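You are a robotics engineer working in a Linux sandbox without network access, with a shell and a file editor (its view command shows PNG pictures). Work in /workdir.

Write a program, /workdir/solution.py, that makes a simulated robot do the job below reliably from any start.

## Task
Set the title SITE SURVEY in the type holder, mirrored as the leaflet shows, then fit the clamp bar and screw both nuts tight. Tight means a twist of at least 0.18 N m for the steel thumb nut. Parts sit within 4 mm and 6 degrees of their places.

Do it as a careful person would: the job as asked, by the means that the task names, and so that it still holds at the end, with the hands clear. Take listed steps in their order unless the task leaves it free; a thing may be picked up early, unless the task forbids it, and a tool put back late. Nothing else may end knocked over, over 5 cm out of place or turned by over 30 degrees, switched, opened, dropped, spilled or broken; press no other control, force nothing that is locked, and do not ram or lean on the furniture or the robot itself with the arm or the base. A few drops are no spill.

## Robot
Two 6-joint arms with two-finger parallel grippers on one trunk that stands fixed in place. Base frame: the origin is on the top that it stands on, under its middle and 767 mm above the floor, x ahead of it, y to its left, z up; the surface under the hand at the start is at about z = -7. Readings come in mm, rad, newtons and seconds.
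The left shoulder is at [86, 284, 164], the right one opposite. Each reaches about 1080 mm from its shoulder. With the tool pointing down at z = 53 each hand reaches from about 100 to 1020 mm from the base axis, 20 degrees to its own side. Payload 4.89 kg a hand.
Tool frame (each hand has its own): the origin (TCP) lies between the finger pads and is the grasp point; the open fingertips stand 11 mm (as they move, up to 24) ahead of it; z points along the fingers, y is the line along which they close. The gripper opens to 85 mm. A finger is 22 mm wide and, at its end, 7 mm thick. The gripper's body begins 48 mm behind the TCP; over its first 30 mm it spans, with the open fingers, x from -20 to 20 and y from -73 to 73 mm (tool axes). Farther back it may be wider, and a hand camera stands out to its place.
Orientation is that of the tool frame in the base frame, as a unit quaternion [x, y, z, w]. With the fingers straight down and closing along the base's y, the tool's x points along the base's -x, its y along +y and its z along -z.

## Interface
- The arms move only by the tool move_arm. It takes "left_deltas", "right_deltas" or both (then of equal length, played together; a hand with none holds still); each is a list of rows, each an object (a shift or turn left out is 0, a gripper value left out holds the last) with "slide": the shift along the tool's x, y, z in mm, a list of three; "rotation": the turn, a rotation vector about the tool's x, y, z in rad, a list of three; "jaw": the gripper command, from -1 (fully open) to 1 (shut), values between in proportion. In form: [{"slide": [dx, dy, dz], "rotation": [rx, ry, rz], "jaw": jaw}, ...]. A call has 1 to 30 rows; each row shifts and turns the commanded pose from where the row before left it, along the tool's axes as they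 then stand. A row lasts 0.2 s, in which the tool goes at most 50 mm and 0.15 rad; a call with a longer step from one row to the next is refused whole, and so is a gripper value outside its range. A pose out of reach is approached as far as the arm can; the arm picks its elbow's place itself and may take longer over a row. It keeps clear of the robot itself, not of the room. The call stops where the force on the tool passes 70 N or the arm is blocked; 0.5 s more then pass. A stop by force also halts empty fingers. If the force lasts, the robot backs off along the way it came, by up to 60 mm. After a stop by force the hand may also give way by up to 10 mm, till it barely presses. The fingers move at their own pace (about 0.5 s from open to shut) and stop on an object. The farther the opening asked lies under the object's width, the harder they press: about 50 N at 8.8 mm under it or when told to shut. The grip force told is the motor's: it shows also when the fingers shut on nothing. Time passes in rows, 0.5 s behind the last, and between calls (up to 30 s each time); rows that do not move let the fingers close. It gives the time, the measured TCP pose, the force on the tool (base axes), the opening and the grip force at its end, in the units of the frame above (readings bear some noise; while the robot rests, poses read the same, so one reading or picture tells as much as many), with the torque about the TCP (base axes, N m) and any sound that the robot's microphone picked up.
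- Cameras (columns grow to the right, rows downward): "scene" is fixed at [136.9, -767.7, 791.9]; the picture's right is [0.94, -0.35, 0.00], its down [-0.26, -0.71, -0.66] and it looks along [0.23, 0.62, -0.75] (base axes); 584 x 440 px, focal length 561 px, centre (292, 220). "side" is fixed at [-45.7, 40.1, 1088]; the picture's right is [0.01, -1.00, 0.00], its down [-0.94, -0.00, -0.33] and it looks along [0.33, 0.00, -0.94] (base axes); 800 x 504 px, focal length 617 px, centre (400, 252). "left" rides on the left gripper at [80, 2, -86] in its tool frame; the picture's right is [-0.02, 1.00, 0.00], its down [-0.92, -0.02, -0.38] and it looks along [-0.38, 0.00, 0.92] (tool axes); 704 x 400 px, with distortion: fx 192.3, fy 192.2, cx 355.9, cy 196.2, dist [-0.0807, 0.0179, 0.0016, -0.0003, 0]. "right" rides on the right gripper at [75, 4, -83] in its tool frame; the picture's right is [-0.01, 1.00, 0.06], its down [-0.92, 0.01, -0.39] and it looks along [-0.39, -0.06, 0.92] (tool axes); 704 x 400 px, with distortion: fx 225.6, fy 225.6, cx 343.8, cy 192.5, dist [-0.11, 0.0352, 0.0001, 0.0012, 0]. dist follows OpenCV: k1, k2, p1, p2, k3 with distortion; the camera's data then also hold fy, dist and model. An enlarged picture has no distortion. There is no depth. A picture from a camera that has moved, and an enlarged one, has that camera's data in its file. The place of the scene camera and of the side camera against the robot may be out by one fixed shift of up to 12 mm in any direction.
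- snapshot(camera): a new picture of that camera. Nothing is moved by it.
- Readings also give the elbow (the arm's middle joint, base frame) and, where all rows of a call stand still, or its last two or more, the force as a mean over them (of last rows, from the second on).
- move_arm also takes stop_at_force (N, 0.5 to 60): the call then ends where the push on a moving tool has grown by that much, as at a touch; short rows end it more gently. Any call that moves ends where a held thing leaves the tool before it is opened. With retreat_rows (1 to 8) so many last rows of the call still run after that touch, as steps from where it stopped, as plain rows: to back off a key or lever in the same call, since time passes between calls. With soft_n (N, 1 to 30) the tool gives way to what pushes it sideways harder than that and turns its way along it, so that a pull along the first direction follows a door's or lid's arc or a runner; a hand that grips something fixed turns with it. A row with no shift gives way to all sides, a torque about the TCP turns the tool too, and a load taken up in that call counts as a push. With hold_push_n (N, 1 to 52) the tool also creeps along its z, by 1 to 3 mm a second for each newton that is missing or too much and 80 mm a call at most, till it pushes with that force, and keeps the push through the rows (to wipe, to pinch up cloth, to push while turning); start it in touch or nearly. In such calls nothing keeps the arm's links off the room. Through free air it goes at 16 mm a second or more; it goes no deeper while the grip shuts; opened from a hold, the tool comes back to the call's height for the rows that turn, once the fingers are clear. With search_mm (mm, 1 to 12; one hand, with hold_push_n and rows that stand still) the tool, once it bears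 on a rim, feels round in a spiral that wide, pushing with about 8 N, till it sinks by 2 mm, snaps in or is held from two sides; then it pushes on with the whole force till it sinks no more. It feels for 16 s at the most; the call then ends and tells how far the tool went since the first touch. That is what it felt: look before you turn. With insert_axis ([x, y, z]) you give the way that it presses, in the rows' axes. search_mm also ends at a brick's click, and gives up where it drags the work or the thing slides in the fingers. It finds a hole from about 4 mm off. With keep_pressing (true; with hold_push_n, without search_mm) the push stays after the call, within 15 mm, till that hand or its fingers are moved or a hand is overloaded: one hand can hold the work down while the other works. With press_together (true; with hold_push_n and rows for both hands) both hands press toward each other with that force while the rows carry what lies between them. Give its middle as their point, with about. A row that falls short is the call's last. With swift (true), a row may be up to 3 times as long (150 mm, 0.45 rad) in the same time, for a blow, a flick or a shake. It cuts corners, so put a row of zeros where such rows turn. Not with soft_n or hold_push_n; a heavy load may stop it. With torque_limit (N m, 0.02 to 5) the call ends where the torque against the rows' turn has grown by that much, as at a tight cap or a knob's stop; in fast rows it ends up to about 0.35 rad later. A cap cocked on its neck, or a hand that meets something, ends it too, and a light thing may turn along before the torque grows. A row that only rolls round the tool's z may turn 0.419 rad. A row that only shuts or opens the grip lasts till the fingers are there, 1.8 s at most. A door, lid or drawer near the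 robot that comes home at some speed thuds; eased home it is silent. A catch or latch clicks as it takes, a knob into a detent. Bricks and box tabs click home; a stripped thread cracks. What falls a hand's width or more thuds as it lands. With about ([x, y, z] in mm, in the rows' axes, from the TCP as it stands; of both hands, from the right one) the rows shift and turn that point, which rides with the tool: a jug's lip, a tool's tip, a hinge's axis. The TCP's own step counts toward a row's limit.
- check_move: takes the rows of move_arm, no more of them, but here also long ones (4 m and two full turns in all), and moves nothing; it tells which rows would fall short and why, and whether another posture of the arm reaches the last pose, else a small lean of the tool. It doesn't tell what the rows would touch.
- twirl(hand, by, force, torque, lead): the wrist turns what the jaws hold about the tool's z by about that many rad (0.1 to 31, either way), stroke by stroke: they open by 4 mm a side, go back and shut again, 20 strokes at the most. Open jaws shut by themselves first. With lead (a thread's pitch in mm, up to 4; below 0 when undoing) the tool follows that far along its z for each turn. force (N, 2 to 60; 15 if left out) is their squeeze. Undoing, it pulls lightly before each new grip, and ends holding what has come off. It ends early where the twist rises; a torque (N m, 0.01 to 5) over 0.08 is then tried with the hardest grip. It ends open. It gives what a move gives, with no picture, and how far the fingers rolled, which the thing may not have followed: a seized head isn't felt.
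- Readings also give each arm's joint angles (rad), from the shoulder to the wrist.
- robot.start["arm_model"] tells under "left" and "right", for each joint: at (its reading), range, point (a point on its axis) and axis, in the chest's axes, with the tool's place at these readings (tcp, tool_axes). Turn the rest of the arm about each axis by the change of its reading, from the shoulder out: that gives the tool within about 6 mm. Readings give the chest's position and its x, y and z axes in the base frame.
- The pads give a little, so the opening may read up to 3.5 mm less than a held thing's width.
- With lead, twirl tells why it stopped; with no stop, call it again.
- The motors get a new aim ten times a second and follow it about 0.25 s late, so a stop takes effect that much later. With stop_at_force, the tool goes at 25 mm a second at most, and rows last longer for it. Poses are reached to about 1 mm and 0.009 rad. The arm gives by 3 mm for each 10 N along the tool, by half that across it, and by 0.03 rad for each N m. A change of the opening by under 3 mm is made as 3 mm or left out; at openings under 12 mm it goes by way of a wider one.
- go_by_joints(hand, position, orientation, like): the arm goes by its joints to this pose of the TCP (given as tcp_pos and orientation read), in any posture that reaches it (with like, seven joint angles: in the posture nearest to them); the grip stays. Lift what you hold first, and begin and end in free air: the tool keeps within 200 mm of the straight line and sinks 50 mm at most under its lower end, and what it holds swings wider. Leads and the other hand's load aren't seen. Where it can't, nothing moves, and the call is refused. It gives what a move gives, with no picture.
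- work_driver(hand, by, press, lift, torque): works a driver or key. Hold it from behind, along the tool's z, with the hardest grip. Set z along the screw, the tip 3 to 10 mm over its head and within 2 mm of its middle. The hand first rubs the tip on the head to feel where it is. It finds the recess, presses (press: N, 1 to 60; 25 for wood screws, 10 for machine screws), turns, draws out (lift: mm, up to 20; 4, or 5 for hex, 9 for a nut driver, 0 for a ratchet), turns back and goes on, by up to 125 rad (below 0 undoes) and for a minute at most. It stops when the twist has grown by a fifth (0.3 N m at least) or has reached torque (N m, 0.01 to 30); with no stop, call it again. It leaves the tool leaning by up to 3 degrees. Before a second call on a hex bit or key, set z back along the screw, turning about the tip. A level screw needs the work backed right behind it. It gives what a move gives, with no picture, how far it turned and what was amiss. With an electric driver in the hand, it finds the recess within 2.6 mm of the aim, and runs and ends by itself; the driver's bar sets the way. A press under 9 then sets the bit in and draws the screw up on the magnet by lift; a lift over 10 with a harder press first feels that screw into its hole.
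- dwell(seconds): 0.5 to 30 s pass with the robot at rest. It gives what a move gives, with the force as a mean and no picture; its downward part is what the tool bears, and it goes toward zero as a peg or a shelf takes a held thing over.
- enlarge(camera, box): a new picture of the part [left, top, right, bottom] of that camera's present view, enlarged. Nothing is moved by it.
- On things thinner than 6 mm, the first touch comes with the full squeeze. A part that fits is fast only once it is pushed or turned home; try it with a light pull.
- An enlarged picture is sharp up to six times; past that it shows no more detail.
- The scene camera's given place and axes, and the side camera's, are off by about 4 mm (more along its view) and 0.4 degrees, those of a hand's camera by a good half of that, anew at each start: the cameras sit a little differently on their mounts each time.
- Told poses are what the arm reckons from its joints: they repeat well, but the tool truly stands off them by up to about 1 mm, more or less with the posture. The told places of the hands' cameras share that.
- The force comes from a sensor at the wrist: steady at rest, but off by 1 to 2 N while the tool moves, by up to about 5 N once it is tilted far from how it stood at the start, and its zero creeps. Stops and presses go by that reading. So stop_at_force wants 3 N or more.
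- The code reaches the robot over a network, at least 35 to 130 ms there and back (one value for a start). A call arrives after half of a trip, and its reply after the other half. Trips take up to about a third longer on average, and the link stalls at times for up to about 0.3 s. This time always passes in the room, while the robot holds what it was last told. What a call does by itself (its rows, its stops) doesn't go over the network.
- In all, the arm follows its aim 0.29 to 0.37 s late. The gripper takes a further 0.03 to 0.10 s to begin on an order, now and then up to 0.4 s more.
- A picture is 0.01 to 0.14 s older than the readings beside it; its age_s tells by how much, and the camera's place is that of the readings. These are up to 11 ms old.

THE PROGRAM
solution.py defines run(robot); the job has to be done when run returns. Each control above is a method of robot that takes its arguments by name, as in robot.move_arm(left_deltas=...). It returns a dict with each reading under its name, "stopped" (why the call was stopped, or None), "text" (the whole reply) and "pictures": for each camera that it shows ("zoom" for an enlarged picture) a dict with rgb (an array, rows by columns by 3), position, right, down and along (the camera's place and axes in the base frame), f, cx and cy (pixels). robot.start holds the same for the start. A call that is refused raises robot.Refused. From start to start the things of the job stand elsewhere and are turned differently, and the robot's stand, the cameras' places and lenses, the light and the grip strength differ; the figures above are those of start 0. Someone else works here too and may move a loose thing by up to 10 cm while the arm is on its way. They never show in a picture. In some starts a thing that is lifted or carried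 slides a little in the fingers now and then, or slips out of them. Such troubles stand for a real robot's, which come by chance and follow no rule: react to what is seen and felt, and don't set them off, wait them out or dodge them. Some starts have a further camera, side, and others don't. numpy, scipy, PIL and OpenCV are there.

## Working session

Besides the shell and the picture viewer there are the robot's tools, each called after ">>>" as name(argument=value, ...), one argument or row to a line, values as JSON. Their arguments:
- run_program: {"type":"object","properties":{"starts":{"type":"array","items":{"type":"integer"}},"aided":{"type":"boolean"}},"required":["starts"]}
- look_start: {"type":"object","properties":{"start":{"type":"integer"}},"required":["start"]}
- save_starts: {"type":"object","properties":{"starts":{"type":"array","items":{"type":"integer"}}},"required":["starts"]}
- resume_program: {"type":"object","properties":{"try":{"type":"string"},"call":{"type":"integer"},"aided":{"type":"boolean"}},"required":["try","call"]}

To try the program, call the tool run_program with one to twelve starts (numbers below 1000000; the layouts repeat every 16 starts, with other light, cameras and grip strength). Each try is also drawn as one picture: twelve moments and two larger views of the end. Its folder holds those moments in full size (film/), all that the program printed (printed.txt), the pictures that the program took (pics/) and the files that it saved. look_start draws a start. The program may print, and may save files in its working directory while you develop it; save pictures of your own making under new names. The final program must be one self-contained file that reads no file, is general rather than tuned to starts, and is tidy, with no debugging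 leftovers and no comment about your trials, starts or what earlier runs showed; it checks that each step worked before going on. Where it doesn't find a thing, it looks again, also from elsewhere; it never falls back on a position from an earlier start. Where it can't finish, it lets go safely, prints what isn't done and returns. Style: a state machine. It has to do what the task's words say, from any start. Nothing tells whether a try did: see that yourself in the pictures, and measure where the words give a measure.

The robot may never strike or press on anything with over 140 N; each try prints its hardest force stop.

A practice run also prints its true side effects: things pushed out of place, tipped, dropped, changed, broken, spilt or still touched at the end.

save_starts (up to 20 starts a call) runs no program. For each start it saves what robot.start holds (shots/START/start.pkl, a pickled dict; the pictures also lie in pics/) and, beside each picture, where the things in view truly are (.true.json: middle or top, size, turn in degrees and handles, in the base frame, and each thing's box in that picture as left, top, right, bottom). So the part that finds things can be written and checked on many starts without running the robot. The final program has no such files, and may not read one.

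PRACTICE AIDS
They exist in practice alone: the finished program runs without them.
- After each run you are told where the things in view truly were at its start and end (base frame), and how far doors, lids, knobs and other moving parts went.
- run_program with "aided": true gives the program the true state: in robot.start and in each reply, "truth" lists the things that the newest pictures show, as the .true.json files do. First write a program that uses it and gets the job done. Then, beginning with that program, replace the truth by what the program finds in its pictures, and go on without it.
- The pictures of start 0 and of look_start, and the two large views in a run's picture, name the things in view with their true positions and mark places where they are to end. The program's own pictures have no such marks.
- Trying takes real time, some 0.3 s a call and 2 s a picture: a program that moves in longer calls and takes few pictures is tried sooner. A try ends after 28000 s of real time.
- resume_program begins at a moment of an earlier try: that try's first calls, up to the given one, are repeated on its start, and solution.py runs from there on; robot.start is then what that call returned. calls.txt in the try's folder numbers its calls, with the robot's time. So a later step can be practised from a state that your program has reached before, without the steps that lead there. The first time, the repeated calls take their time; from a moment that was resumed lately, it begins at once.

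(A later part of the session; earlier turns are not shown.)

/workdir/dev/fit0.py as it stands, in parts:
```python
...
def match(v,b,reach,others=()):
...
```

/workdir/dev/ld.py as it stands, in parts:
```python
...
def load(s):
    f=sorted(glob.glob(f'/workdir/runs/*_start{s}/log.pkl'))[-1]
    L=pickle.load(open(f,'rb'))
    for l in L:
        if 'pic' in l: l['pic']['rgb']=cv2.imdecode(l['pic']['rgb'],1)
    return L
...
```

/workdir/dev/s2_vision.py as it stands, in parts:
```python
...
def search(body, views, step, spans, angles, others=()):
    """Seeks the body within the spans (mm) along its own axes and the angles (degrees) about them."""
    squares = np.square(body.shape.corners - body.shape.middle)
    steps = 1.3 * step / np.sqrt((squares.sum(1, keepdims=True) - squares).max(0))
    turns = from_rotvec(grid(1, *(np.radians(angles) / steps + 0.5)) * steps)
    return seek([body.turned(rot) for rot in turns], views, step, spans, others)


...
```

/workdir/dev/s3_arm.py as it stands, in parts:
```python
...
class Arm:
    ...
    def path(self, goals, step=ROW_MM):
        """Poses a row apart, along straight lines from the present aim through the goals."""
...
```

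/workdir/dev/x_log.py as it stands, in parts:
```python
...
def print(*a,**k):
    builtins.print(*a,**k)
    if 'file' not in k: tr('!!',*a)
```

```bash
cd /workdir && n=$(grep -n "PLACE_NUT" runs/030_start1042/trace.txt | head -1 | cut -d: -f1); grep -n "70 N\|passed\|START_NUT\|TIGHTEN" runs/030_start1042/trace.txt | cut -c1-260; for r in runs/030_*; do echo $r; grep -A7 " TIGHTEN 1" $r/trace.txt | grep "call.*move_arm\|twist\|!!" | sed 's/; the commanded.*//; s/the torque grew by the amount asked/TQ/; s/move_arm stopped in//' | cut -c8-120 | awk '{ if ($1=="twist") printf "%s T%s | ", $5, $0 ~ /./ ? substr($0, index($0,"["), 19) : ""; else printf "%s %s %s ", $3,$4,$7}'; echo; done
```

```text
637: 851.8 START_NUT 12 call 696 cpu 106
693:1087.5 TIGHTEN 12 call 752 cpu 106
725:1111.9   call 773 move_arm stops so far: 1, the hardest at 70 N | stopped in row 4 (right hand): the force on the tool passed its limit at 70 N (the readings are from after the stop); the commanded pose is now the measured one
727:1111.9 START_NUT 13 call 773 cpu 108
728:1115.9   call 774 move_arm stops so far: 1, the hardest at 70 N
730:1117.0   call 775 move_arm stops so far: 1, the hardest at 70 N
731:1117.8   call 776 move_arm stops so far: 1, the hardest at 70 N
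732:1117.8 !! START_NUT: the thumb nut has not caught the thread.
735:1118.9   call 777 move_arm stops so far: 1, the hardest at 70 N
738:1121.4   call 779 move_arm stops so far: 1, the hardest at 70 N
742:1123.4   call 781 move_arm stops so far: 1, the hardest at 70 N
744:1127.2   call 782 move_arm stops so far: 1, the hardest at 70 N | stopped in row 16 (right hand): the force on the tool changed by as much as was asked; the commanded pose now lies on the row's line, as far along as the tool got
746:1128.5   call 783 move_arm stops so far: 1, the hardest at 70 N
748:1129.9   call 784 move_arm stops so far: 1, the hardest at 70 N
751:1131.5   call 786 move_arm stops so far: 1, the hardest at 70 N
753:1138.4   call 789 move_arm stops so far: 1, the hardest at 70 N
754:1139.6   call 790 move_arm stops so far: 1, the hardest at 70 N
757:1141.1   call 793 move_arm stops so far: 1, the hardest at 70 N
759:1144.2   call 796 move_arm stops so far: 1, the hardest at 70 N
761:1145.8   call 799 move_arm stops so far: 1, the hardest at 70 N
763:1148.8   call 802 move_arm stops so far: 1, the hardest at 70 N
769:1155.8   call 805 move_arm stops so far: 1, the hardest at 70 N
771:1157.3   call 809 move_arm stops so far: 1, the hardest at 70 N
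773:1158.7   call 813 move_arm stops so far: 1, the hardest at 70 N
775:1160.0   call 817 move_arm stops so far: 1, the hardest at 70 N
777:1161.2   call 821 move_arm stops so far: 1, the hardest at 70 N
779:1162.7   call 825 move_arm stops so far: 1, the hardest at 70 N
781:1163.9   call 829 move_arm stops so far: 1, the hardest at 70 N
783:1168.5   call 833 move_arm stops so far: 1, the hardest at 70 N
785:1171.7   call 835 move_arm stops so far: 1, the hardest at 70 N
787:1172.9   call 839 move_arm stops so far: 1, the hardest at 70 N
789:1174.4   call 843 move_arm stops so far: 1, the hardest at 70 N
791:1175.6   call 847 move_arm stops so far: 1, the hardest at 70 N
793:1176.9   call 851 move_arm stops so far: 1, the hardest at 70 N
795:1178.1   call 855 move_arm stops so far: 1, the hardest at 70 N
797:1179.5   call 859 move_arm stops so far: 1, the hardest at 70 N
800:1185.7   call 863 move_arm stops so far: 1, the hardest at 70 N
802:1188.7   call 866 move_arm stops so far: 1, the hardest at 70 N
804:1190.3   call 869 move_arm stops so far: 1, the hardest at 70 N
806:1193.4   call 872 move_arm stops so far: 1, the hardest at 70 N
813:1199.5   call 875 move_arm stops so far: 1, the hardest at 70 N
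816:1200.4   call 877 move_arm stops so far: 1, the hardest at 70 N
818:1202.1   call 878 move_arm stops so far: 1, the hardest at 70 N
820:1203.4   call 879 move_arm stops so far: 1, the hardest at 70 N
822:1204.8   call 880 move_arm stops so far: 1, the hardest at 70 N
825:1206.4   call 882 move_arm stops so far: 1, the hardest at 70 N
833:1208.8   call 884 move_arm stops so far: 1, the hardest at 70 N
835:1210.6   call 885 move_arm stops so far: 1, the hardest at 70 N | stopped in row 6 (left hand): the force on the tool changed by as much as was asked; the commanded pose now lies on the row's line, as far along as the tool got
837:1210.6 START_NUT 13 call 885 cpu 123
838:1214.6   call 886 move_arm stops so far: 1, the hardest at 70 N
840:1215.7   call 887 move_arm stops so far: 1, the hardest at 70 N
841:1216.5   call 888 move_arm stops so far: 1, the hardest at 70 N
842:1216.5 !! START_NUT: the thumb nut has not caught the thread.
845:1217.6   call 889 move_arm stops so far: 1, the hardest at 70 N
848:1220.2   call 891 move_arm stops so far: 1, the hardest at 70 N
852:1222.2   call 893 move_arm stops so far: 1, the hardest at 70 N
854:1226.2   call 894 move_arm stops so far: 1, the hardest at 70 N | stopped in row 17 (left hand): the force on the tool changed by as much as was asked; the commanded pose now lies on the row's line, as far along as the tool got
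856:1227.5   call 895 move_arm stops so far: 1, the hardest at 70 N
858:1228.9   call 896 move_arm stops so far: 1, the hardest at 70 N
861:1230.5   call 898 move_arm stops so far: 1, the hardest at 70 N
863:1237.4   call 901 move_arm stops so far: 1, the hardest at 70 N
864:1238.7   call 902 move_arm stops so far: 1, the hardest at 70 N
867:1240.6   call 905 move_arm stops so far: 1, the hardest at 70 N
869:1243.6   call 908 move_arm stops so far: 1, the hardest at 70 N
871:1245.4   call 911 move_arm stops so far: 1, the hardest at 70 N
873:1248.5   call 914 move_arm stops so far: 1, the hardest at 70 N
880:1259.3   call 917 move_arm stops so far: 1, the hardest at 70 N
883:1260.3   call 919 move_arm stops so far: 1, the hardest at 70 N
885:1262.2   call 920 move_arm stops so far: 1, the hardest at 70 N
887:1263.7   call 921 move_arm stops so far: 1, the hardest at 70 N
889:1264.9   call 922 move_arm stops so far: 1, the hardest at 70 N
892:1268.0   call 924 move_arm stops so far: 1, the hardest at 70 N
900:1270.4   call 926 move_arm stops so far: 1, the hardest at 70 N
902:1271.5   call 927 move_arm stops so far: 1, the hardest at 70 N
904:1272.6   call 928 move_arm stops so far: 1, the hardest at 70 N
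906:1273.7   call 929 move_arm stops so far: 1, the hardest at 70 N
908:1275.3   call 930 move_arm stops so far: 1, the hardest at 70 N | stopped in row 5 (left hand): the force on the tool changed by as much as was asked; the commanded pose now lies on the row's line, as far along as the tool got
910:1275.3 START_NUT 13 call 930 cpu 130
911:1279.2   call 931 move_arm stops so far: 1, the hardest at 70 N
913:1280.3   call 932 move_arm stops so far: 1, the hardest at 70 N
914:1281.2   call 933 move_arm stops so far: 1, the hardest at 70 N
916:1282.6   call 934 move_arm stops so far: 1, the hardest at 70 N
918:1286.4   call 935 move_arm stops so far: 1, the hardest at 70 N
920:1294.7   call 936 twirl stops so far: 1, the hardest at 70 N | fingers rolled: 2.269 | strokes: 2
921:1295.8   call 937 move_arm stops so far: 1, the hardest at 70 N
923:1299.7   call 938 move_arm stops so far: 1, the hardest at 70 N
925:1307.6   call 939 twirl stops so far: 1, the hardest at 70 N | fingers rolled: 2.269 | strokes: 2
926:1308.7   call 940 move_arm stops so far: 1, the hardest at 70 N
928:1312.6   call 941 move_arm stops so far: 1, the hardest at 70 N
930:1320.8   call 942 twirl stops so far: 1, the hardest at 70 N | fingers rolled: 2.269 | strokes: 2
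931:1321.9   call 943 move_arm stops so far: 1, the hardest at 70 N
933:1325.8   call 944 move_arm stops so far: 1, the hardest at 70 N
935:1333.8   call 945 twirl stops so far: 1, the hardest at 70 N | fingers rolled: 2.269 | strokes: 2
936:1334.8   call 946 move_arm stops so far: 1, the hardest at 70 N
938:1338.7   call 947 move_arm stops so far: 1, the hardest at 70 N
940:1346.7   call 948 twirl stops so far: 1, the hardest at 70 N | fingers rolled: 2.269 | strokes: 2
941:1347.8   call 949 move_arm stops so far: 1, the hardest at 70 N
943:1351.6   call 950 move_arm stops so far: 1, the hardest at 70 N
945:1359.3   call 951 twirl stops so far: 1, the hardest at 70 N | fingers rolled: 2.269 | strokes: 2
946:1360.4   call 952 move_arm stops so far: 1, the hardest at 70 N
948:1364.2   call 953 move_arm stops so far: 1, the hardest at 70 N
950:1372.2   call 954 twirl stops so far: 1, the hardest at 70 N | fingers rolled: 2.269 | strokes: 2
951:1373.3   call 955 move_arm stops so far: 1, the hardest at 70 N
953:1377.2   call 956 move_arm stops so far: 1, the hardest at 70 N
955:1385.1   call 957 twirl stops so far: 1, the hardest at 70 N | fingers rolled: 2.269 | strokes: 2
956:1386.2   call 958 move_arm stops so far: 1, the hardest at 70 N
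958:1390.1   call 959 move_arm stops so far: 1, the hardest at 70 N
960:1398.0   call 960 twirl stops so far: 1, the hardest at 70 N | fingers rolled: 2.269 | strokes: 2
961:1399.8   call 961 move_arm stops so far: 1, the hardest at 70 N
963:1403.6   call 962 move_arm stops so far: 1, the hardest at 70 N
965:1411.6   call 963 twirl stops so far: 1, the hardest at 70 N | fingers rolled: 2.269 | strokes: 2
966:1412.7   call 964 move_arm stops so far: 1, the hardest at 70 N
968:1416.5   call 965 move_arm stops so far: 1, the hardest at 70 N
970:1424.5   call 966 twirl stops so far: 1, the hardest at 70 N | fingers rolled: 2.269 | strokes: 2
971:1425.6   call 967 move_arm stops so far: 1, the hardest at 70 N
973:1429.5   call 968 move_arm stops so far: 1, the hardest at 70 N
975:1437.4   call 969 twirl stops so far: 1, the hardest at 70 N | fingers rolled: 2.269 | strokes: 2
976:1438.5   call 970 move_arm stops so far: 1, the hardest at 70 N
978:1442.4   call 971 move_arm stops so far: 1, the hardest at 70 N
980:1450.7   call 972 twirl stops so far: 1, the hardest at 70 N | fingers rolled: 2.269 | strokes: 2
981:1451.7   call 973 move_arm stops so far: 1, the hardest at 70 N
983:1455.6   call 974 move_arm stops so far: 1, the hardest at 70 N
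985:1463.6   call 975 twirl stops so far: 1, the hardest at 70 N | fingers rolled: 2.269 | strokes: 2
986:1464.7   call 976 move_arm stops so far: 1, the hardest at 70 N
988:1468.5   call 977 move_arm stops so far: 1, the hardest at 70 N
990:1476.2   call 978 twirl stops so far: 1, the hardest at 70 N | fingers rolled: 2.269 | strokes: 2
991:1477.3   call 979 move_arm stops so far: 1, the hardest at 70 N
993:1481.2   call 980 move_arm stops so far: 1, the hardest at 70 N
995:1489.1   call 981 twirl stops so far: 1, the hardest at 70 N | fingers rolled: 2.269 | strokes: 2
996:1490.2   call 982 move_arm stops so far: 1, the hardest at 70 N
998:1494.1   call 983 move_arm stops so far: 1, the hardest at 70 N
1000:1508.8   call 984 twirl stops so far: 1, the hardest at 70 N | fingers rolled: 1.396 | strokes: 3 | stopped: the twist at the wrist rose to the torque asked for
1001:1509.9   call 985 move_arm stops so far: 1, the hardest at 70 N
1003:1512.7   call 986 move_arm stops so far: 1, the hardest at 70 N
1005:1512.7 TIGHTEN 13 call 986 cpu 130
1006:1514.0   call 987 move_arm stops so far: 1, the hardest at 70 N
1008:1515.7   call 988 move_arm stops so far: 1, the hardest at 70 N
1009:1518.7   call 989 move_arm stops so far: 1, the hardest at 70 N | stopped in row 7 (left hand): the torque grew by the amount asked; the commanded pose is now the measured one
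1011:1520.3   call 990 move_arm stops so far: 1, the hardest at 70 N
1012:1521.4   call 991 move_arm stops so far: 1, the hardest at 70 N | stopped in row 3 (left hand): the torque grew by the amount asked; the commanded pose is now the measured one
1014:1523.5   call 992 move_arm stops so far: 1, the hardest at 70 N
1016:1524.8   call 993 move_arm stops so far: 1, the hardest at 70 N
1026:1527.2   call 997 move_arm stops so far: 1, the hardest at 70 N
1028:1530.2   call 1000 move_arm stops so far: 1, the hardest at 70 N
1030:1531.8   call 1003 move_arm stops so far: 1, the hardest at 70 N
1032:1534.9   call 1006 move_arm stops so far: 1, the hardest at 70 N
1034:1536.1   call 1009 move_arm stops so far: 1, the hardest at 70 N
1097:1544.4   call 1012 move_arm stops so far: 1, the hardest at 70 N
runs/030_start1026
row 10 TQ True T[-0.47 -0.25 -0.17] | row 3 TQ True T[-0.37  0.09  0.06] | row 18 TQ True T[ 0.26  0.52 -0.31] | row 4 TQ True T[-0.27  0.25 -0.16] | 
runs/030_start1040
row 15 TQ True T[-0.01  0.01 -0.24] | row 4 TQ True T[-0.07  0.24 -0.23] | row 3 TQ True T[ 0.26  0.29 -0.19] | row 10 TQ True T[-0.06  0.    0.14] | 
runs/030_start1041
row 6 TQ True T[-0.31  0.37  0.03] | row 3 TQ True T[ 0.41 -0.34 -0.07] | row 12 TQ True T[-0.13 -0.24  0.07] | row 3 TQ True T[-0.31 -0.21 -0.23] | 
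runs/030_start1042
row 3 TQ True T[ 0.3  -0.09 -0.29] | row 4 TQ True T[-0.12 -0.11 -0.28] | move_arm stops 1, move_arm stops 1, move_arm stops 1, True T[ 0.32  0.3  -0.12] | move_arm stops 1, move_arm stops 1, 
runs/030_start1043
row 21 TQ True T[ 0.33 -0.15 -0.41] | row 3 TQ True T[-0.09 -0.15 -0.07] | row 7 TQ True T[-0.47  0.68  0.05] | row 14 TQ True T[ 0.08 -0.52 -0.34] | 
runs/030_start1049
row 17 TQ True T[-0.07  0.01 -0.14] | row 3 TQ True T[ 0.11  0.09 -0.13] | row 11 TQ True T[-0.3  -0.24 -0.04] | row 3 TQ True T[ 0.16  0.14 -0.22] | 
runs/030_start1050
row 23 TQ True T[ 0.87 -0.01 -0.14] | row 10 TQ True T[-0.49 -0.38  0.19] | row 7 TQ True T[-1.   -0.74 -0.05] | row 4 TQ True T[ 0.   -0.48 -0.11] | 
runs/030_start1051
row 10 TQ True T[-0.41 -0.15 -0.04] | row 3 TQ True T[ 0.35  0.09 -0.24] | row 11 TQ True T[-0.6  -0.28 -0.09] | False T[ 0.27  0.27 -0.02] | the thumb not row 3 TQ True T[ 0.22  0.26 -0.17] | row 3 TQ True T[-0.4  -0.16 -0.02] | 
runs/030_start1053
row 7 TQ True T[ 0.25  0.26 -0.22] | row 7 TQ True T[-0.1   0.36 -0.22] | row 11 TQ True T[-0.16  0.34 -0.21] | row 3 TQ True T[-0.33  0.18 -0.31] | 
runs/030_start1054
```

```bash
cd /workdir; sed -n '708,733p;826,843p' runs/030_start1042/trace.txt | grep -v "70 N$" | cut -c1-200; cat > dev/t46.py <<'EOF'
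import glob,re,numpy as np
for f in sorted(glob.glob('/workdir/runs/026_*/trace.txt')+glob.glob('/workdir/runs/030_*/trace.txt')):
    L=[l for l in open(f) if not l.rstrip().endswith('70 N')];st=None;out=[];desk=[];seq=None
    for l in L:
        m=re.match(r'\s*[\d.]+ ([A-Z_]+) (\d+) call',l)
        if m:
            if seq and len(seq)>1: out.append('%.1f>%.1f'%(seq[1],seq[-1]) if seq[1]>2 else None);zs.append(seq[-1])
            st=m.group(1);seq=None
            if st=='PREPARE': zs=[]
        if st=='SET_PIECE':
            if 'load firm True' in l: seq=[]
            m=re.search(r' mv .* off \[(.*)\]',l)
            if m and seq is not None: seq.append(float(m.group(1).split()[2]))
        m=re.search(r'touch True \[(.*?)\]',l)
        if m and st=='PUT_DOWN': desk.append(round(float(m.group(1).split()[2])-10,1))
    print(f.split('/')[3][4:],'z %.1f'%np.median(zs),'desk',desk[:5],[o for o in out if o][:8])
EOF
python3 dev/t46.py
```

```text
1097.2 PICK 13 call 761 cpu 107
1097.2   grasp 'nut' at [ 464.5 -294.9    5.9] yaw 0.0 up [0. 0. 1.] sc 0.944 score 0.99 right rest None lean 0 roll 1 play 14 room 15.81 rough 0.15
1100.9     mv r 7 [ 465.7 -293.4   74.3] err [-1.23  1.46 -0.34  0.   -0.11 -0.34] F [-0.9  0.5  0.2]
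1100.9   track #155 [204] 'nut' 1.00 [ 0.01  0.11  0.    0.   -0.    0.01]
1101.9     mv r 1 [ 464.2 -294.5   54. ] err [ 0.28  0.25 -0.04  0.23 -0.11  0.13] F [-0.3  0.5 -0.3]
1103.8     mv r 6 [ 464.5 -294.5   28.4] err [-0.02  0.25  0.56  0.11  0.    0.02] F [-0.3  0.  -1. ]
1105.0     grip 10.19 21.90
1106.5     mv r 4 [ 464.2 -294.3   74.3] err [ 0.3   0.3  -0.5  -0.   -0.11  0.  ] F [-0.4  0.3 -0.7] off [ -6.17 199.11  29.15]
1106.5 PLACE_NUT 13 call 768 cpu 108
1108.3     mv r 5 [471.5 -95.2  78.7] err [ 0.19  0.17  0.4   0.21  0.15 -0.15] F [-0.2  0.1 -0.9] off [ 0.27  0.04 33.55]
1108.3    refit #156 [205] 'nut' 0.92 [ 0.1  -0.38  0.    0.02 -0.9  -0.01]
1108.3   load firm True [ 0.  -0.5 22.9] tilt 0.91
1108.3    locate #157 [205] 'holder' at [ 366.6 -103.3   11.6] yaw 176.5 up [-0.  0.  1.] sc 0.944 score 0.69 [-1.4   0.92  0.    0.   -0.    0.46]
1108.3   track #158 [205] 'holder' 0.63 [-1.17  0.35 -0.    0.   -0.    0.15]
1108.3    refit #159 [205] 'holder' 0.60 [-0.27  0.01 -0.    0.   -0.    0.04]
1108.3    refit #160 [205] 'holder' 0.89 [ 0.28  0.12  0.    0.   -0.   -0.  ]
1110.6     mv r 6 [472.6 -95.2  53.5] err [ 0.01 -0.01  0.09  0.09  0.13 -0.04] F [-0.8  0.  -0.4] off [0.05 0.09 8.35]
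1111.9   call 773 move_arm stops so far: 1, the hardest at 70 N | stopped in row 4 (right hand): the force on the tool passed its limit at 70 N (the readings are from after the stop); the commanded po
1111.9   touch True [-0.51 -0.02  6.11] [ 0.  -0.1 -0.6]
1111.9 START_NUT 13 call 773 cpu 108
1115.9     mv r 16 [472.8 -95.3  49.9] top 51 err [0.15 0.68 1.3  0.31 0.08 0.08] F [-1.1  0.   5. ] off [ 0.55 -0.35  4.75]
1117.8 !! START_NUT: the thumb nut has not caught the thread.
1117.8   at right [471. -95.  50.] lean 0 roll -133 gap 21.90 F [-2.5  0.3 -2.3] off [ 2.54 -0.22  4.65]
1206.4     mv l 3 [470.9 -96.2  79. ] err [-0.13 -0.51  0.4  -0.04 -0.11  0.13] F [ 0.4 -0.1  0.2] off [ 0.15  0.51 33.55]
1206.4    refit #168 [246] 'nut' 0.91 [-0.14 -0.32  0.01 -0.03 -0.44 -0.01]
1206.4   load firm True [ 0.5 -0.2 23.2] tilt 0.43
1206.4    locate #169 [246] 'holder' at [ 365.5 -101.3   11.6] yaw 175.8 up [-0. -0.  1.] sc 0.944 score 0.77 [-0.93 -1.3   0.   -0.   -0.   -0.35]
1206.4   track #170 [246] 'holder' 0.77 [-0.92 -1.27  0.   -0.   -0.   -0.32]
1206.4    refit #171 [246] 'holder' 0.64 [ 1.01 -0.07 -0.   -0.   -0.   -0.06]
1206.4    refit #172 [246] 'holder' 0.75 [ 0.23  0.15 -0.   -0.    0.   -0.  ]
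1208.8     mv l 6 [470.9 -95.3  54.4] err [ 0.11 -0.42 -0.51 -0.15 -0.07 -0.01] F [-0.2 -0.4  0.4] off [0.26 0.24 8.95]
1210.6   call 885 move_arm stops so far: 1, the hardest at 70 N | stopped in row 6 (left hand): the force on the tool changed by as much as was asked; the commanded pose now lies on the row's line, as
1210.6   touch True [-0.55 -0.35  5.51] [ 1.3 -0.4  0.7]
1210.6 START_NUT 13 call 885 cpu 123
1214.6     mv l 16 [471.2 -95.3  50.9] top 51 err [ 0.51 -0.01  0.   -0.05 -0.04  0.26] F [-0.2 -1.6  5.2] off [-0.98  0.06  5.46]
1216.5 !! START_NUT: the thumb nut has not caught the thread.
1216.5   at left [471. -95.  51.] lean 0 roll -130 gap 21.90 F [-0.2  0.2  2.7] off [-0.95 -0.15  5.26]
start1026 z 0.7 desk [-0.6, 0.3, 0.8, 0.0, -0.1] []
start1028 z 0.8 desk [0.2, 1.1, 1.3, 0.4, 0.0] []
start1029 z 0.9 desk [-0.8, -1.1, -1.3, 1.0, -1.2] ['2.1>0.8', '2.2>0.6']
start1030 z 1.1 desk [0.3, 0.1, -0.7, -0.7] ['2.1>1.0', '2.0>1.3', '2.2>0.8']
start1031 z 0.6 desk [-0.2, 0.3, 0.8, 1.0] []
start1032 z 0.4 desk [-1.2, -0.3, -0.8] ['2.5>0.1', '2.1>0.4']
start1033 z 0.6 desk [-0.8, -0.0, -0.4, 0.6, -0.1] ['2.8>0.4', '2.0>0.5']
start1034 z 0.6 desk [-0.8, -0.9, -0.9, -0.2, -0.2] ['2.1>0.9']
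start1036 z 0.9 desk [-0.1, -0.5, -0.4, -0.2, -0.2] ['2.1>0.5']
start1037 z 0.9 desk [6.6, 0.4, 0.4, -0.4, 0.3] ['2.1>0.9']
start1038 z 0.7 desk [1.4, 2.1, -0.2, 0.1, 0.1] ['2.1>0.7']
start1039 z 0.7 desk [-0.2, -0.1, -0.3, -0.1, 0.0] []
start1026 z 1.0 desk [0.7, 2.5, 2.8, 0.9, -0.1] []
start1040 z 0.5 desk [-0.8, 7.4, -0.5, -1.1, 6.1] []
start1041 z 1.0 desk [0.7, -0.7, 0.1, 0.9] []
start1042 z 0.9 desk [-1.7, -1.4, -1.8, -0.8, -1.0] ['2.1>1.3']
start1043 z 1.1 desk [1.8, -0.1, 2.6, 0.9, -3.8] ['2.1>2.2', '3.9>3.9']
start1049 z 1.2 desk [1.2, -0.0, 0.1, 0.4, 0.4] []
start1050 z 0.8 desk [0.5, -0.3, -0.0, -0.2, 0.4] ['2.0>2.0']
start1051 z 0.9 desk [0.0, 0.5, -0.1] ['2.0>0.1', '2.1>1.1']
start1053 z 0.8 desk [-1.6, 0.6, 0.4, -0.4, -1.0] []
start1054 z 2.2 desk [2.4, 2.8, 1.8, 1.7, 0.0] ['2.5>2.6', '2.7>2.7', '2.1>1.9', '2.4>2.3', '2.3>2.5', '2.9>2.6', '2.3>2.4', '2.1>2.2']
```

```bash
cd /workdir; sed -n '733,748p;843,850p;893,919p' runs/030_start1042/trace.txt | grep -v "70 N$" | cut -c1-170; grep -n "locate.*holder" runs/030_start1042/trace.txt | tail -14 | cut -c1-110; cat > dev/t47.py <<'EOF'
import glob,re
for f in sorted(glob.glob('/workdir/runs/030_*/trace.txt')):
    L=[l.rstrip() for l in open(f) if not l.rstrip().endswith('70 N')]
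    for i,l in enumerate(L):
        if re.match(r'\s*[\d.]+ START_NUT',l):
            print(f.split('/')[3][9:],re.sub(r'.*touch','',L[i-1]),'|',re.sub(r'.* F ','',L[i+1])[:80],'|',L[i+2][7:30])
EOF
python3 dev/t47.py
```

```text
1117.8   at right [471. -95.  50.] lean 0 roll -133 gap 21.90 F [-2.5  0.3 -2.3] off [ 2.54 -0.22  4.65]
1117.8 RECOVER 13 call 776 cpu 108
1118.9     mv r 2 [470.4 -94.9  78.8] err [ 0.24 -0.51  0.49  0.07 -0.09 -0.  ] F [-0.2 -0.1 -0.9] off [ 3.01 -0.56 33.65]
1118.9 PUT_DOWN 13 call 777 cpu 108
1121.4     mv r 3 [439.5  19.6  68.4] err [-0.25 -0.77  0.78 -0.1   0.18 -0.42] F [ 0.  -0.1 -0.2] off [  41.05 -113.39   23.26]
1121.4    refit #161 [206] 'nut' 0.91 [-0.18 -0.12 -0.   -0.07  0.9  -0.  ]
1121.4   load firm True [ 0.1 -0.6 22.9] tilt 0.07
1123.4     mv r 6 [440.   18.8  39.7] err [-0.94 -0.03  0.49 -0.07  0.   -0.  ] F [-0.5 -0.1 -0.6] off [  40.75 -112.36   -5.45]
1127.2   call 782 move_arm stops so far: 1, the hardest at 70 N | stopped in row 16 (right hand): the force on the tool changed by as much as was asked; the commanded pos
1127.2   touch True [-0.3  -0.1   8.81] [-0.2  0.1  0.5]
1128.5     grip 31.19 31.50
1216.5   at left [471. -95.  51.] lean 0 roll -130 gap 21.90 F [-0.2  0.2  2.7] off [-0.95 -0.15  5.26]
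1216.5 RECOVER 13 call 888 cpu 124
1217.6     mv l 2 [470.9 -95.3  78.2] err [-0.32  0.05  1.32  0.   -0.   -0.  ] F [-0.1  0.4 -0.3] off [-0.66 -0.03 32.76]
1217.6 PUT_DOWN 13 call 889 cpu 124
1220.2     mv l 4 [359.6  40.4  69.4] err [ 0.3  -0.64  0.08  0.03 -0.3  -0.3 ] F [ 0.5 -0.4  0.3] off [ 120.27 -127.03   23.96]
1220.2    refit #173 [247] 'nut' 0.95 [ 1.04 -0.49  0.05  0.01 -0.58 -0.01]
1268.0     mv l 11 [465.9 -94.9  79.4] top 79 err [ 0.05  1.06 -0.23  0.26  0.01 -0.1 ] F [ 0.2 -0.1 -0.2] off [-0.63 -0.68 34.18]
1268.0    refit #178 [255] 'nut' 0.88 [-0.32 -0.49  0.02  0.09 -0.54 -0.01]
1268.0   load firm True [ 0.4 -0.4 22.9] tilt 0.95
1268.0    locate #179 [255] 'holder' at [ 358.6 -102.5   11.6] yaw 176.3 up [-0. -0.  1.] sc 0.944 score 0.76 [ 0.18 -0.29  0.   -0.   -0.    0.02]
1268.0   track #180 [255] 'holder' 0.76 [ 0.19 -0.3   0.   -0.   -0.    0.01]
1268.0    refit #181 [255] 'holder' 0.77 [ 0.15  0.08 -0.   -0.   -0.    0.04]
1268.0    refit #182 [255] 'holder' 0.91 [ 0.09  0.29  0.    0.   -0.    0.  ]
1270.4     mv l 6 [465.8 -95.1  53.3] err [-0.05  0.66  0.35  0.05  0.1   0.05] F [-0.2  0.3  0.3] off [-0.46 -0.44  8.1 ]
1271.5     mv l 2 [465.7 -95.1  53.6] err [0.01 0.59 0.05 0.05 0.1  0.05] F [ 0.4  0.4 -0.3] off [-0.36 -0.44  8.4 ]
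1272.6     mv l 2 [465.7 -95.2  53.2] err [-0.06  0.52  0.45  0.05  0.1   0.05] F [ 0.1 -0.1 -0.2] off [-0.37 -0.34  8.  ]
1273.7     mv l 2 [465.3 -95.8  53.9] err [-0.27 -0.17 -0.25 -0.15 -0.06  0.05] F [-0.2  0.2  0.2] off [-0.13  0.28  8.69]
1275.3   call 930 move_arm stops so far: 1, the hardest at 70 N | stopped in row 5 (left hand): the force on the tool changed by as much as was asked; the commanded pose 
1275.3   touch True [ 0.44 -0.11  5.05] [ 1.2 -1.6 -3.1]
1275.3 START_NUT 13 call 930 cpu 130
1279.2     mv l 16 [466.1 -95.9  49.8] top 50 err [ 0.4   0.3   0.4   0.32 -0.16 -0.28] F [1.6 0.3 3.8] off [-1.6  -0.08  4.6 ]
1281.2 RUN_DOWN 13 call 933 cpu 130
1282.6     grip 30.19 30.00
1286.4     mv l 16 [464.  -95.6  48.8] err [ 0.42 -0.69  1.   -0.1   0.05 -0.31] F [ 0.4  0.1 -0.1]
611: 837.0    locate #138 [196, 197] 'holder' at [ 366.9 -101.1   11.6] yaw 175.7 up [-0.  0.  1.] sc 0.944 sc
630: 847.8    locate #146 [201] 'holder' at [ 366.8 -101.1   11.6] yaw 175.5 up [-0.  0.  1.] sc 0.944 score 0
702:1097.2    locate #150 [202] 'holder' at [ 365.2 -102.    11.6] yaw 176.4 up [-0.  0.  1.] sc 0.944 score 0
720:1108.3    locate #157 [205] 'holder' at [ 366.6 -103.3   11.6] yaw 176.5 up [-0.  0.  1.] sc 0.944 score 0
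765:1148.8    locate #163 [209, 210, 211, 212] 'holder' at [ 365.7 -102.4   11.6] yaw 176.4 up [0. 0. 1.] sc 0
766:1148.8    locate #164 [209, 210, 211, 212] 'holder' at [ 365.6 -102.5   11.6] yaw 176.2 up [ 0. -0.  1.] s
808:1193.4    locate #165 [241, 242, 243, 244] 'holder' at [ 364.6 -102.5   11.6] yaw 175.5 up [-0. -0.  1.] s
809:1193.4    locate #166 [241, 242, 243, 244] 'holder' at [ 364.5 -102.5   11.6] yaw 176.2 up [-0. -0.  1.] s
829:1206.4    locate #169 [246] 'holder' at [ 365.5 -101.3   11.6] yaw 175.8 up [-0. -0.  1.] sc 0.944 score 0
875:1248.5    locate #175 [250, 251, 252, 253] 'holder' at [ 358.8 -102.8   11.6] yaw 176.3 up [-0. -0.  1.] s
876:1248.5    locate #176 [250, 251, 252, 253] 'holder' at [ 358.8 -102.8   11.6] yaw 176.2 up [-0. -0.  1.] s
896:1268.0    locate #179 [255] 'holder' at [ 358.6 -102.5   11.6] yaw 176.3 up [-0. -0.  1.] sc 0.944 score 0
1019:1524.8    locate #183 [256] 'holder' at [ 357.3 -100.7   11.6] yaw 177.1 up [-0. -0.  1.] sc 0.944 score 
1036:1536.1    locate #188 [258, 259, 260, 261, 262] 'holder' at [ 356.8 -101.    11.6] yaw 176.7 up [-0. -0. 
1026  True [ 0.38 -0.1   5.48] [ 2.9  2.1 -1.5] | [ 0.3 -0.4  5.5] off [-0.92 -0.08  5.15] | RUN_DOWN 12 call 809 cp
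1026  True [-0.77  0.17  5.85] [1.4 0.4 0.4] | [1.5 3.3 4.4] off [0.05 0.8  5.42] | RUN_DOWN 13 call 888 cp
1040  True [0.05 0.09 5.29] [-0.2  0.1 -0.4] | [-1.5 -0.9  5. ] off [0.09 0.13 5.04] | RUN_DOWN 12 call 688 cp
1040  True [ 0.08 -0.39  5.69] [ 0.1  0.1 -3.3] | [-1.1 -1.   2.9] off [-0.37  0.02  5.44] | RUN_DOWN 13 call 764 cp
1041  692.3   call 549 move_arm stopped in row 6 (right hand): the force on the tool changed by as much as was asked; the commanded pose now lies on the row's line, as far along as the tool got | [ 2.8 -4.5  3.9] off [-1.38  0.46  7.67] | RUN_DOWN 12 call 552 cp
1041  True [ 0.43 -0.37  7.2 ] [-0.3 -1.3 -0.2] | [-0.3 -4.4  5.6] off [-0.82  0.42  7.52] | RUN_DOWN 13 call 656 cp
1042  True [ 0.06 -0.1   4.54] [-1.1 -0.6  0. ] | [-2.  -4.5  6.1] off [0.59 1.15 4.19] | RUN_DOWN 12 call 699 cp
1042  True [-0.51 -0.02  6.11] [ 0.  -0.1 -0.6] | [-1.1  0.   5. ] off [ 0.55 -0.35  4.75] | !! START_NUT: the thumb
1042  True [-0.55 -0.35  5.51] [ 1.3 -0.4  0.7] | [-0.2 -1.6  5.2] off [-0.98  0.06  5.46] | !! START_NUT: the thumb
1042  True [ 0.44 -0.11  5.05] [ 1.2 -1.6 -3.1] | [1.6 0.3 3.8] off [-1.6  -0.08  4.6 ] | RUN_DOWN 13 call 933 cp
1043  True [-0.44  0.31  5.44] [0.  1.1 0.5] | [-3.7  2.1  4.3] off [-0.5   0.1   5.21] | RUN_DOWN 12 call 936 cp
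1043  True [-0.42  0.11  5.99] [-0.1  0.3  0.9] | [-1.5  1.7  3.2] off [-0.69  0.02  5.77] | RUN_DOWN 13 call 1002 c
1049  True [ 0.11 -0.44  5.97] [ 0.7 -0.2  2. ] | [-0.5 -0.7  6.8] off [ 1.48 -0.    6.01] | RUN_DOWN 12 call 1090 c
1049  True [0.41 0.34 6.37] [ 0.4  1.6 -1.1] | [-0.9 -1.1  6.5] off [0.66 1.24 6.41] | RUN_DOWN 13 call 1167 c
1050  True [-0.63 -0.05  6.3 ] [-0.6  0.6 -2.5] | [-3.8  1.3  4.6] off [ 0.06 -1.17  6.2 ] | RUN_DOWN 12 call 618 cp
1050  True [-0.48 -0.12  6.25] [-0.6  0.5  0. ] | [-5.   0.5  4.6] off [-0.02 -0.5   5.96] | RUN_DOWN 13 call 726 cp
1051  True [-0.57 -0.88  5.86] [ 0.8  0.5 -2.7] | [-2.6 -5.2  5.1] off [-0.04 -0.42  5.59] | RUN_DOWN 12 call 663 cp
1051  True [ 0.06 -0.22  5.75] [ 0.4  1.2 -3.5] | [-2.  -1.9  4. ] off [-0.37 -0.17  5.48] | RUN_DOWN 13 call 744 cp
1053  True [-0.38  0.06  6.82] [ 1.6  0.5 -4.3] | [ 0.  -0.7  4.3] off [-1.03 -0.22  6.8 ] | RUN_DOWN 12 call 630 cp
1053  True [-0.03  0.2   6.83] [1.5 1.2 0.5] | [1.4 2.4 4.6] off [ 0.09 -0.21  6.71] | RUN_DOWN 13 call 714 cp
```

```bash
cd /workdir && ls runs/030_start1054 | head -20; grep -n "locate.*holder" runs/030_start1054/trace.txt | head -7 | cut -c1-170; grep -n "cal " runs/030_start1054/trace.txt | head; grep -n "locate.*holder" runs/030_start1042/trace.txt | head -6 | cut -c1-170; ls shots | tr '\n' ' '
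```

```text
calls.txt
film
film.png
pics
printed.txt
solution.py
trace.txt
v
27:  66.8    locate #1 [32, 33, 34, 35] 'holder' at [305.6 -25.8   1.9] yaw 111.3 up [0. 0. 1.] sc 0.923 score 0.70 [-0.35  0.85 -0.26  0.   -0.    0.59]
28:  66.8    locate #2 [32, 33, 34, 35] 'holder' at [304.8 -24.8   2.9] yaw 111.3 up [0. 0. 1.] sc 0.913 score 0.73 [ 0.83 -0.7  -3.11  0.   -0.   -0.51]
29:  66.8    locate #3 [32, 33, 34, 35] 'holder' at [306.  -26.1   1.5] yaw 111.3 up [0. 0. 1.] sc 0.926 score 0.68 [ 1.21  0.62  1.27  0.   -0.    0.63]
30:  66.8    locate #4 [32, 33, 34, 35] 'holder' at [303.9 -24.4   4.2] yaw 111.3 up [ 0. -0.  1.] sc 0.908 score 0.76 [-0.46 -0.1  -1.71 -0.   -0.   -0.51]
31:  66.8    locate #5 [32, 33, 34, 35] 'holder' at [303.3 -23.7   4.9] yaw 111.3 up [ 0. -0.  1.] sc 0.901 score 0.70 [-1.62  0.22 -0.96 -0.   -0.   -0.51]
32:  66.8    locate #6 [32, 33, 34, 35] 'holder' at [306.1 -25.4   0.4] yaw 111.4 up [0. 0. 1.] sc 0.941 score 0.62 [ 1.84  0.28 -0.01  0.   -0.    0.64]
114: 269.2    locate #32 [79] 'holder' at [304.3 -25.8   1.9] yaw 111.2 up [0. 0. 1.] sc 0.923 score 0.81 [ 0.52  1.24  0.    0.   -0.   -0.1 ]
6:   8.9   cal 1.00
15:  25.1   cal 0.99
27:  64.1    locate #1 [32, 33, 34, 35] 'holder' at [ 368.1 -101.3    9.6] yaw 175.8 up [-0.  0.  1.] sc 0.944 score 0.62 [ 1.8  -0.76 -0.89  0.    0.   -0.39]
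28:  64.1    locate #2 [32, 33, 34, 35] 'holder' at [ 368.8 -101.4    9.8] yaw 175.7 up [0. 0. 1.] sc 0.937 score 0.67 [-0.88 -0.72 -0.55  0.   -0.   -0.41]
29:  64.1    locate #3 [32, 33, 34, 35] 'holder' at [ 369.3 -100.3    7.6] yaw 175.7 up [-0.  0.  1.] sc 0.953 score 0.63 [ 0.69 -1.83 -3.02  0.    0.   -0.44]
30:  64.1    locate #4 [32, 33, 34, 35] 'holder' at [ 365.9 -101.3   10.2] yaw 175.8 up [0. 0. 1.] sc 0.924 score 0.70 [ 2.03 -0.58 -0.01  0.   -0.   -0.35]
31:  64.1    locate #5 [32, 33, 34, 35] 'holder' at [ 366.8 -101.4   10.3] yaw 175.8 up [ 0. -0.  1.] sc 0.923 score 0.69 [-2.95 -0.55  0.12 -0.   -0.    0.81]
32:  64.1    locate #6 [32, 33, 34, 35] 'holder' at [ 372.3 -101.3    6.6] yaw 175.5 up [-0. -0.  1.] sc 0.983 score 0.41 [-0.4  -1.01 -2.38 -0.    0.   -0.62]
0 1 10 100002 11 12 13 14 15 16 17 18 19 2 20 21 22 23 24 25 26 27 28 29 3 30 31 32 33 34 35 36 37 38 39 4 40 41 42 43 44 45 46 47 5 50 54 56 58 6 61 62 63 66 7 74 77 78 79 8 9 
```

>>> save_starts(
  starts=[1026,1028,1029,1030,1031,1032,1033,1034,1036,1037,1038,1040,1041,1042,1043,1049,1050,1051,1053,1054],
)

```text
shots/1026: start.pkl, pics/000_scene.true.json, pics/000_right.true.json, pics/000_left.true.json, pics/000_side.true.json
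shots/1028: start.pkl, pics/000_scene.true.json, pics/000_right.true.json, pics/000_left.true.json, pics/000_side.true.json
shots/1029: start.pkl, pics/000_scene.true.json, pics/000_right.true.json, pics/000_left.true.json, pics/000_side.true.json
shots/1030: start.pkl, pics/000_scene.true.json, pics/000_right.true.json, pics/000_left.true.json, pics/000_side.true.json
shots/1031: start.pkl, pics/000_scene.true.json, pics/000_right.true.json, pics/000_left.true.json, pics/000_side.true.json
shots/1032: start.pkl, pics/000_scene.true.json, pics/000_right.true.json, pics/000_left.true.json, pics/000_side.true.json
shots/1033: start.pkl, pics/000_scene.true.json, pics/000_right.true.json, pics/000_left.true.json, pics/000_side.true.json
shots/1034: start.pkl, pics/000_scene.true.json, pics/000_right.true.json, pics/000_left.true.json, pics/000_side.true.json
shots/1036: start.pkl, pics/000_scene.true.json, pics/000_right.true.json, pics/000_left.true.json, pics/000_side.true.json
shots/1037: start.pkl, pics/000_scene.true.json, pics/000_right.true.json, pics/000_left.true.json, pics/000_side.true.json
shots/1038: start.pkl, pics/000_scene.true.json, pics/000_right.true.json, pics/000_left.true.json, pics/000_side.true.json
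shots/1040: start.pkl, pics/000_scene.true.json, pics/000_right.true.json, pics/000_left.true.json, pics/000_side.true.json
shots/1041: start.pkl, pics/000_scene.true.json, pics/000_right.true.json, pics/000_left.true.json, pics/000_side.true.json
shots/1042: start.pkl, pics/000_scene.true.json, pics/000_right.true.json, pics/000_left.true.json, pics/000_side.true.json
shots/1043: start.pkl, pics/000_scene.true.json, pics/000_right.true.json, pics/000_left.true.json, pics/000_side.true.json
shots/1049: start.pkl, pics/000_scene.true.json, pics/000_right.true.json, pics/000_left.true.json, pics/000_side.true.json
shots/1050: start.pkl, pics/000_scene.true.json, pics/000_right.true.json, pics/000_left.true.json, pics/000_side.true.json
shots/1051: start.pkl, pics/000_scene.true.json, pics/000_right.true.json, pics/000_left.true.json, pics/000_side.true.json
shots/1053: start.pkl, pics/000_scene.true.json, pics/000_right.true.json, pics/000_left.true.json, pics/000_side.true.json
shots/1054: start.pkl, pics/000_scene.true.json, pics/000_right.true.json, pics/000_left.true.json, pics/000_side.true.json
```

```bash
cd /workdir && cat > dev/t48.py <<'EOF'
import glob,re,json,os,numpy as np
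def things(s):
    T={}
    for f in glob.glob(f'/workdir/shots/{s}/pics/*.true.json'):
        d=json.load(open(f));d=d if isinstance(d,list) else d.get('things',d)
        for t in d:
            if 'centre' in t: T[t['name'],tuple(t['centre'])]=t
    return list(T.values())
if __name__=='__main__':
  for f in sorted(glob.glob('/workdir/runs/026_*/trace.txt')+glob.glob('/workdir/runs/030_*/trace.txt')):
    s=f.split('/')[3][9:]
    if not os.path.exists(f'/workdir/shots/{s}'): continue
    T=things(s);H=[t for t in T if 'type holder' in t['name']]
    if not H: continue
    H=H[0];dp={1:[],-1:[]};h=None;first=True
    for l in open(f):
        if ' PICK ' in l: first=False
        m=re.search(r"identify.*'([A-Z])' at \[(.*?)\].*score (\S+)",l)
        if m and first and float(m.group(3))>.85:
            p=np.array(m.group(2).split(),float);c=[t for t in T if 'letter' in t['name'] and np.linalg.norm(p-t['centre'])<5]
            if c: dp[1 if p[1]>0 else -1].append(p[2]+0.7-c[0]['centre'][2])
        m=re.search(r"locate.*'holder' at \[(.*?)\].*sc (\S+)",l)
        if m and not first and h is None: h=np.array(m.group(1).split(),float),float(m.group(2))
    print(s,'dh %.1f'%(h[0][2]-H['centre'][2]),'sc %.3f true %.3f'%(h[1],max(H['size'])/256),'dp L %.1f R %.1f'%(np.mean(dp[1]),np.mean(dp[-1])),'sd %.1f'%np.std(dp[1]))
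EOF
python3 dev/t48.py
```

```text
1026 dh 1.3 sc 0.947 true 0.949 dp L 1.2 R 0.4 sd 0.2
1028 dh 0.5 sc 1.024 true 1.023 dp L 0.6 R 0.8 sd 0.4
1029 dh 2.0 sc 1.060 true 1.062 dp L 0.3 R 1.1 sd 0.2
1030 dh 1.9 sc 0.969 true 0.973 dp L 2.1 R 1.0 sd 0.6
1031 dh -0.2 sc 1.027 true 1.031 dp L -0.3 R 0.0 sd 0.3
1032 dh 0.9 sc 1.084 true 1.082 dp L 0.4 R 0.7 sd 0.4
1033 dh 0.5 sc 1.024 true 1.023 dp L 0.3 R -0.3 sd 0.2
1034 dh 1.0 sc 0.984 true 0.984 dp L 0.4 R 1.0 sd 0.4
1036 dh 0.1 sc 0.940 true 0.941 dp L 0.7 R 0.5 sd 0.4
1037 dh -0.6 sc 0.993 true 0.996 dp L 0.5 R 0.6 sd 0.3
1038 dh 0.0 sc 0.927 true 0.926 dp L 0.3 R 1.0 sd 0.4
1026 dh 0.9 sc 0.948 true 0.949 dp L 1.1 R 0.2 sd 0.3
1040 dh 0.3 sc 0.960 true 0.961 dp L 0.6 R 1.0 sd 0.5
1041 dh -0.3 sc 1.083 true 1.082 dp L 0.2 R -0.1 sd 0.5
1042 dh 2.6 sc 0.944 true 0.949 dp L 2.0 R 1.6 sd 0.6
1043 dh 0.3 sc 0.964 true 0.965 dp L 1.9 R 1.1 sd 0.2
1049 dh 0.1 sc 1.022 true 1.023 dp L 0.8 R 0.5 sd 0.4
1050 dh 0.3 sc 0.985 true 0.984 dp L -0.1 R 1.0 sd 0.5
1051 dh -0.2 sc 0.973 true 0.973 dp L 0.9 R 0.4 sd 0.4
1053 dh 0.2 sc 0.997 true 0.996 dp L 1.6 R 1.2 sd 0.8
1054 dh -2.1 sc 0.923 true 0.926 dp L 0.2 R 0.8 sd 0.3
```

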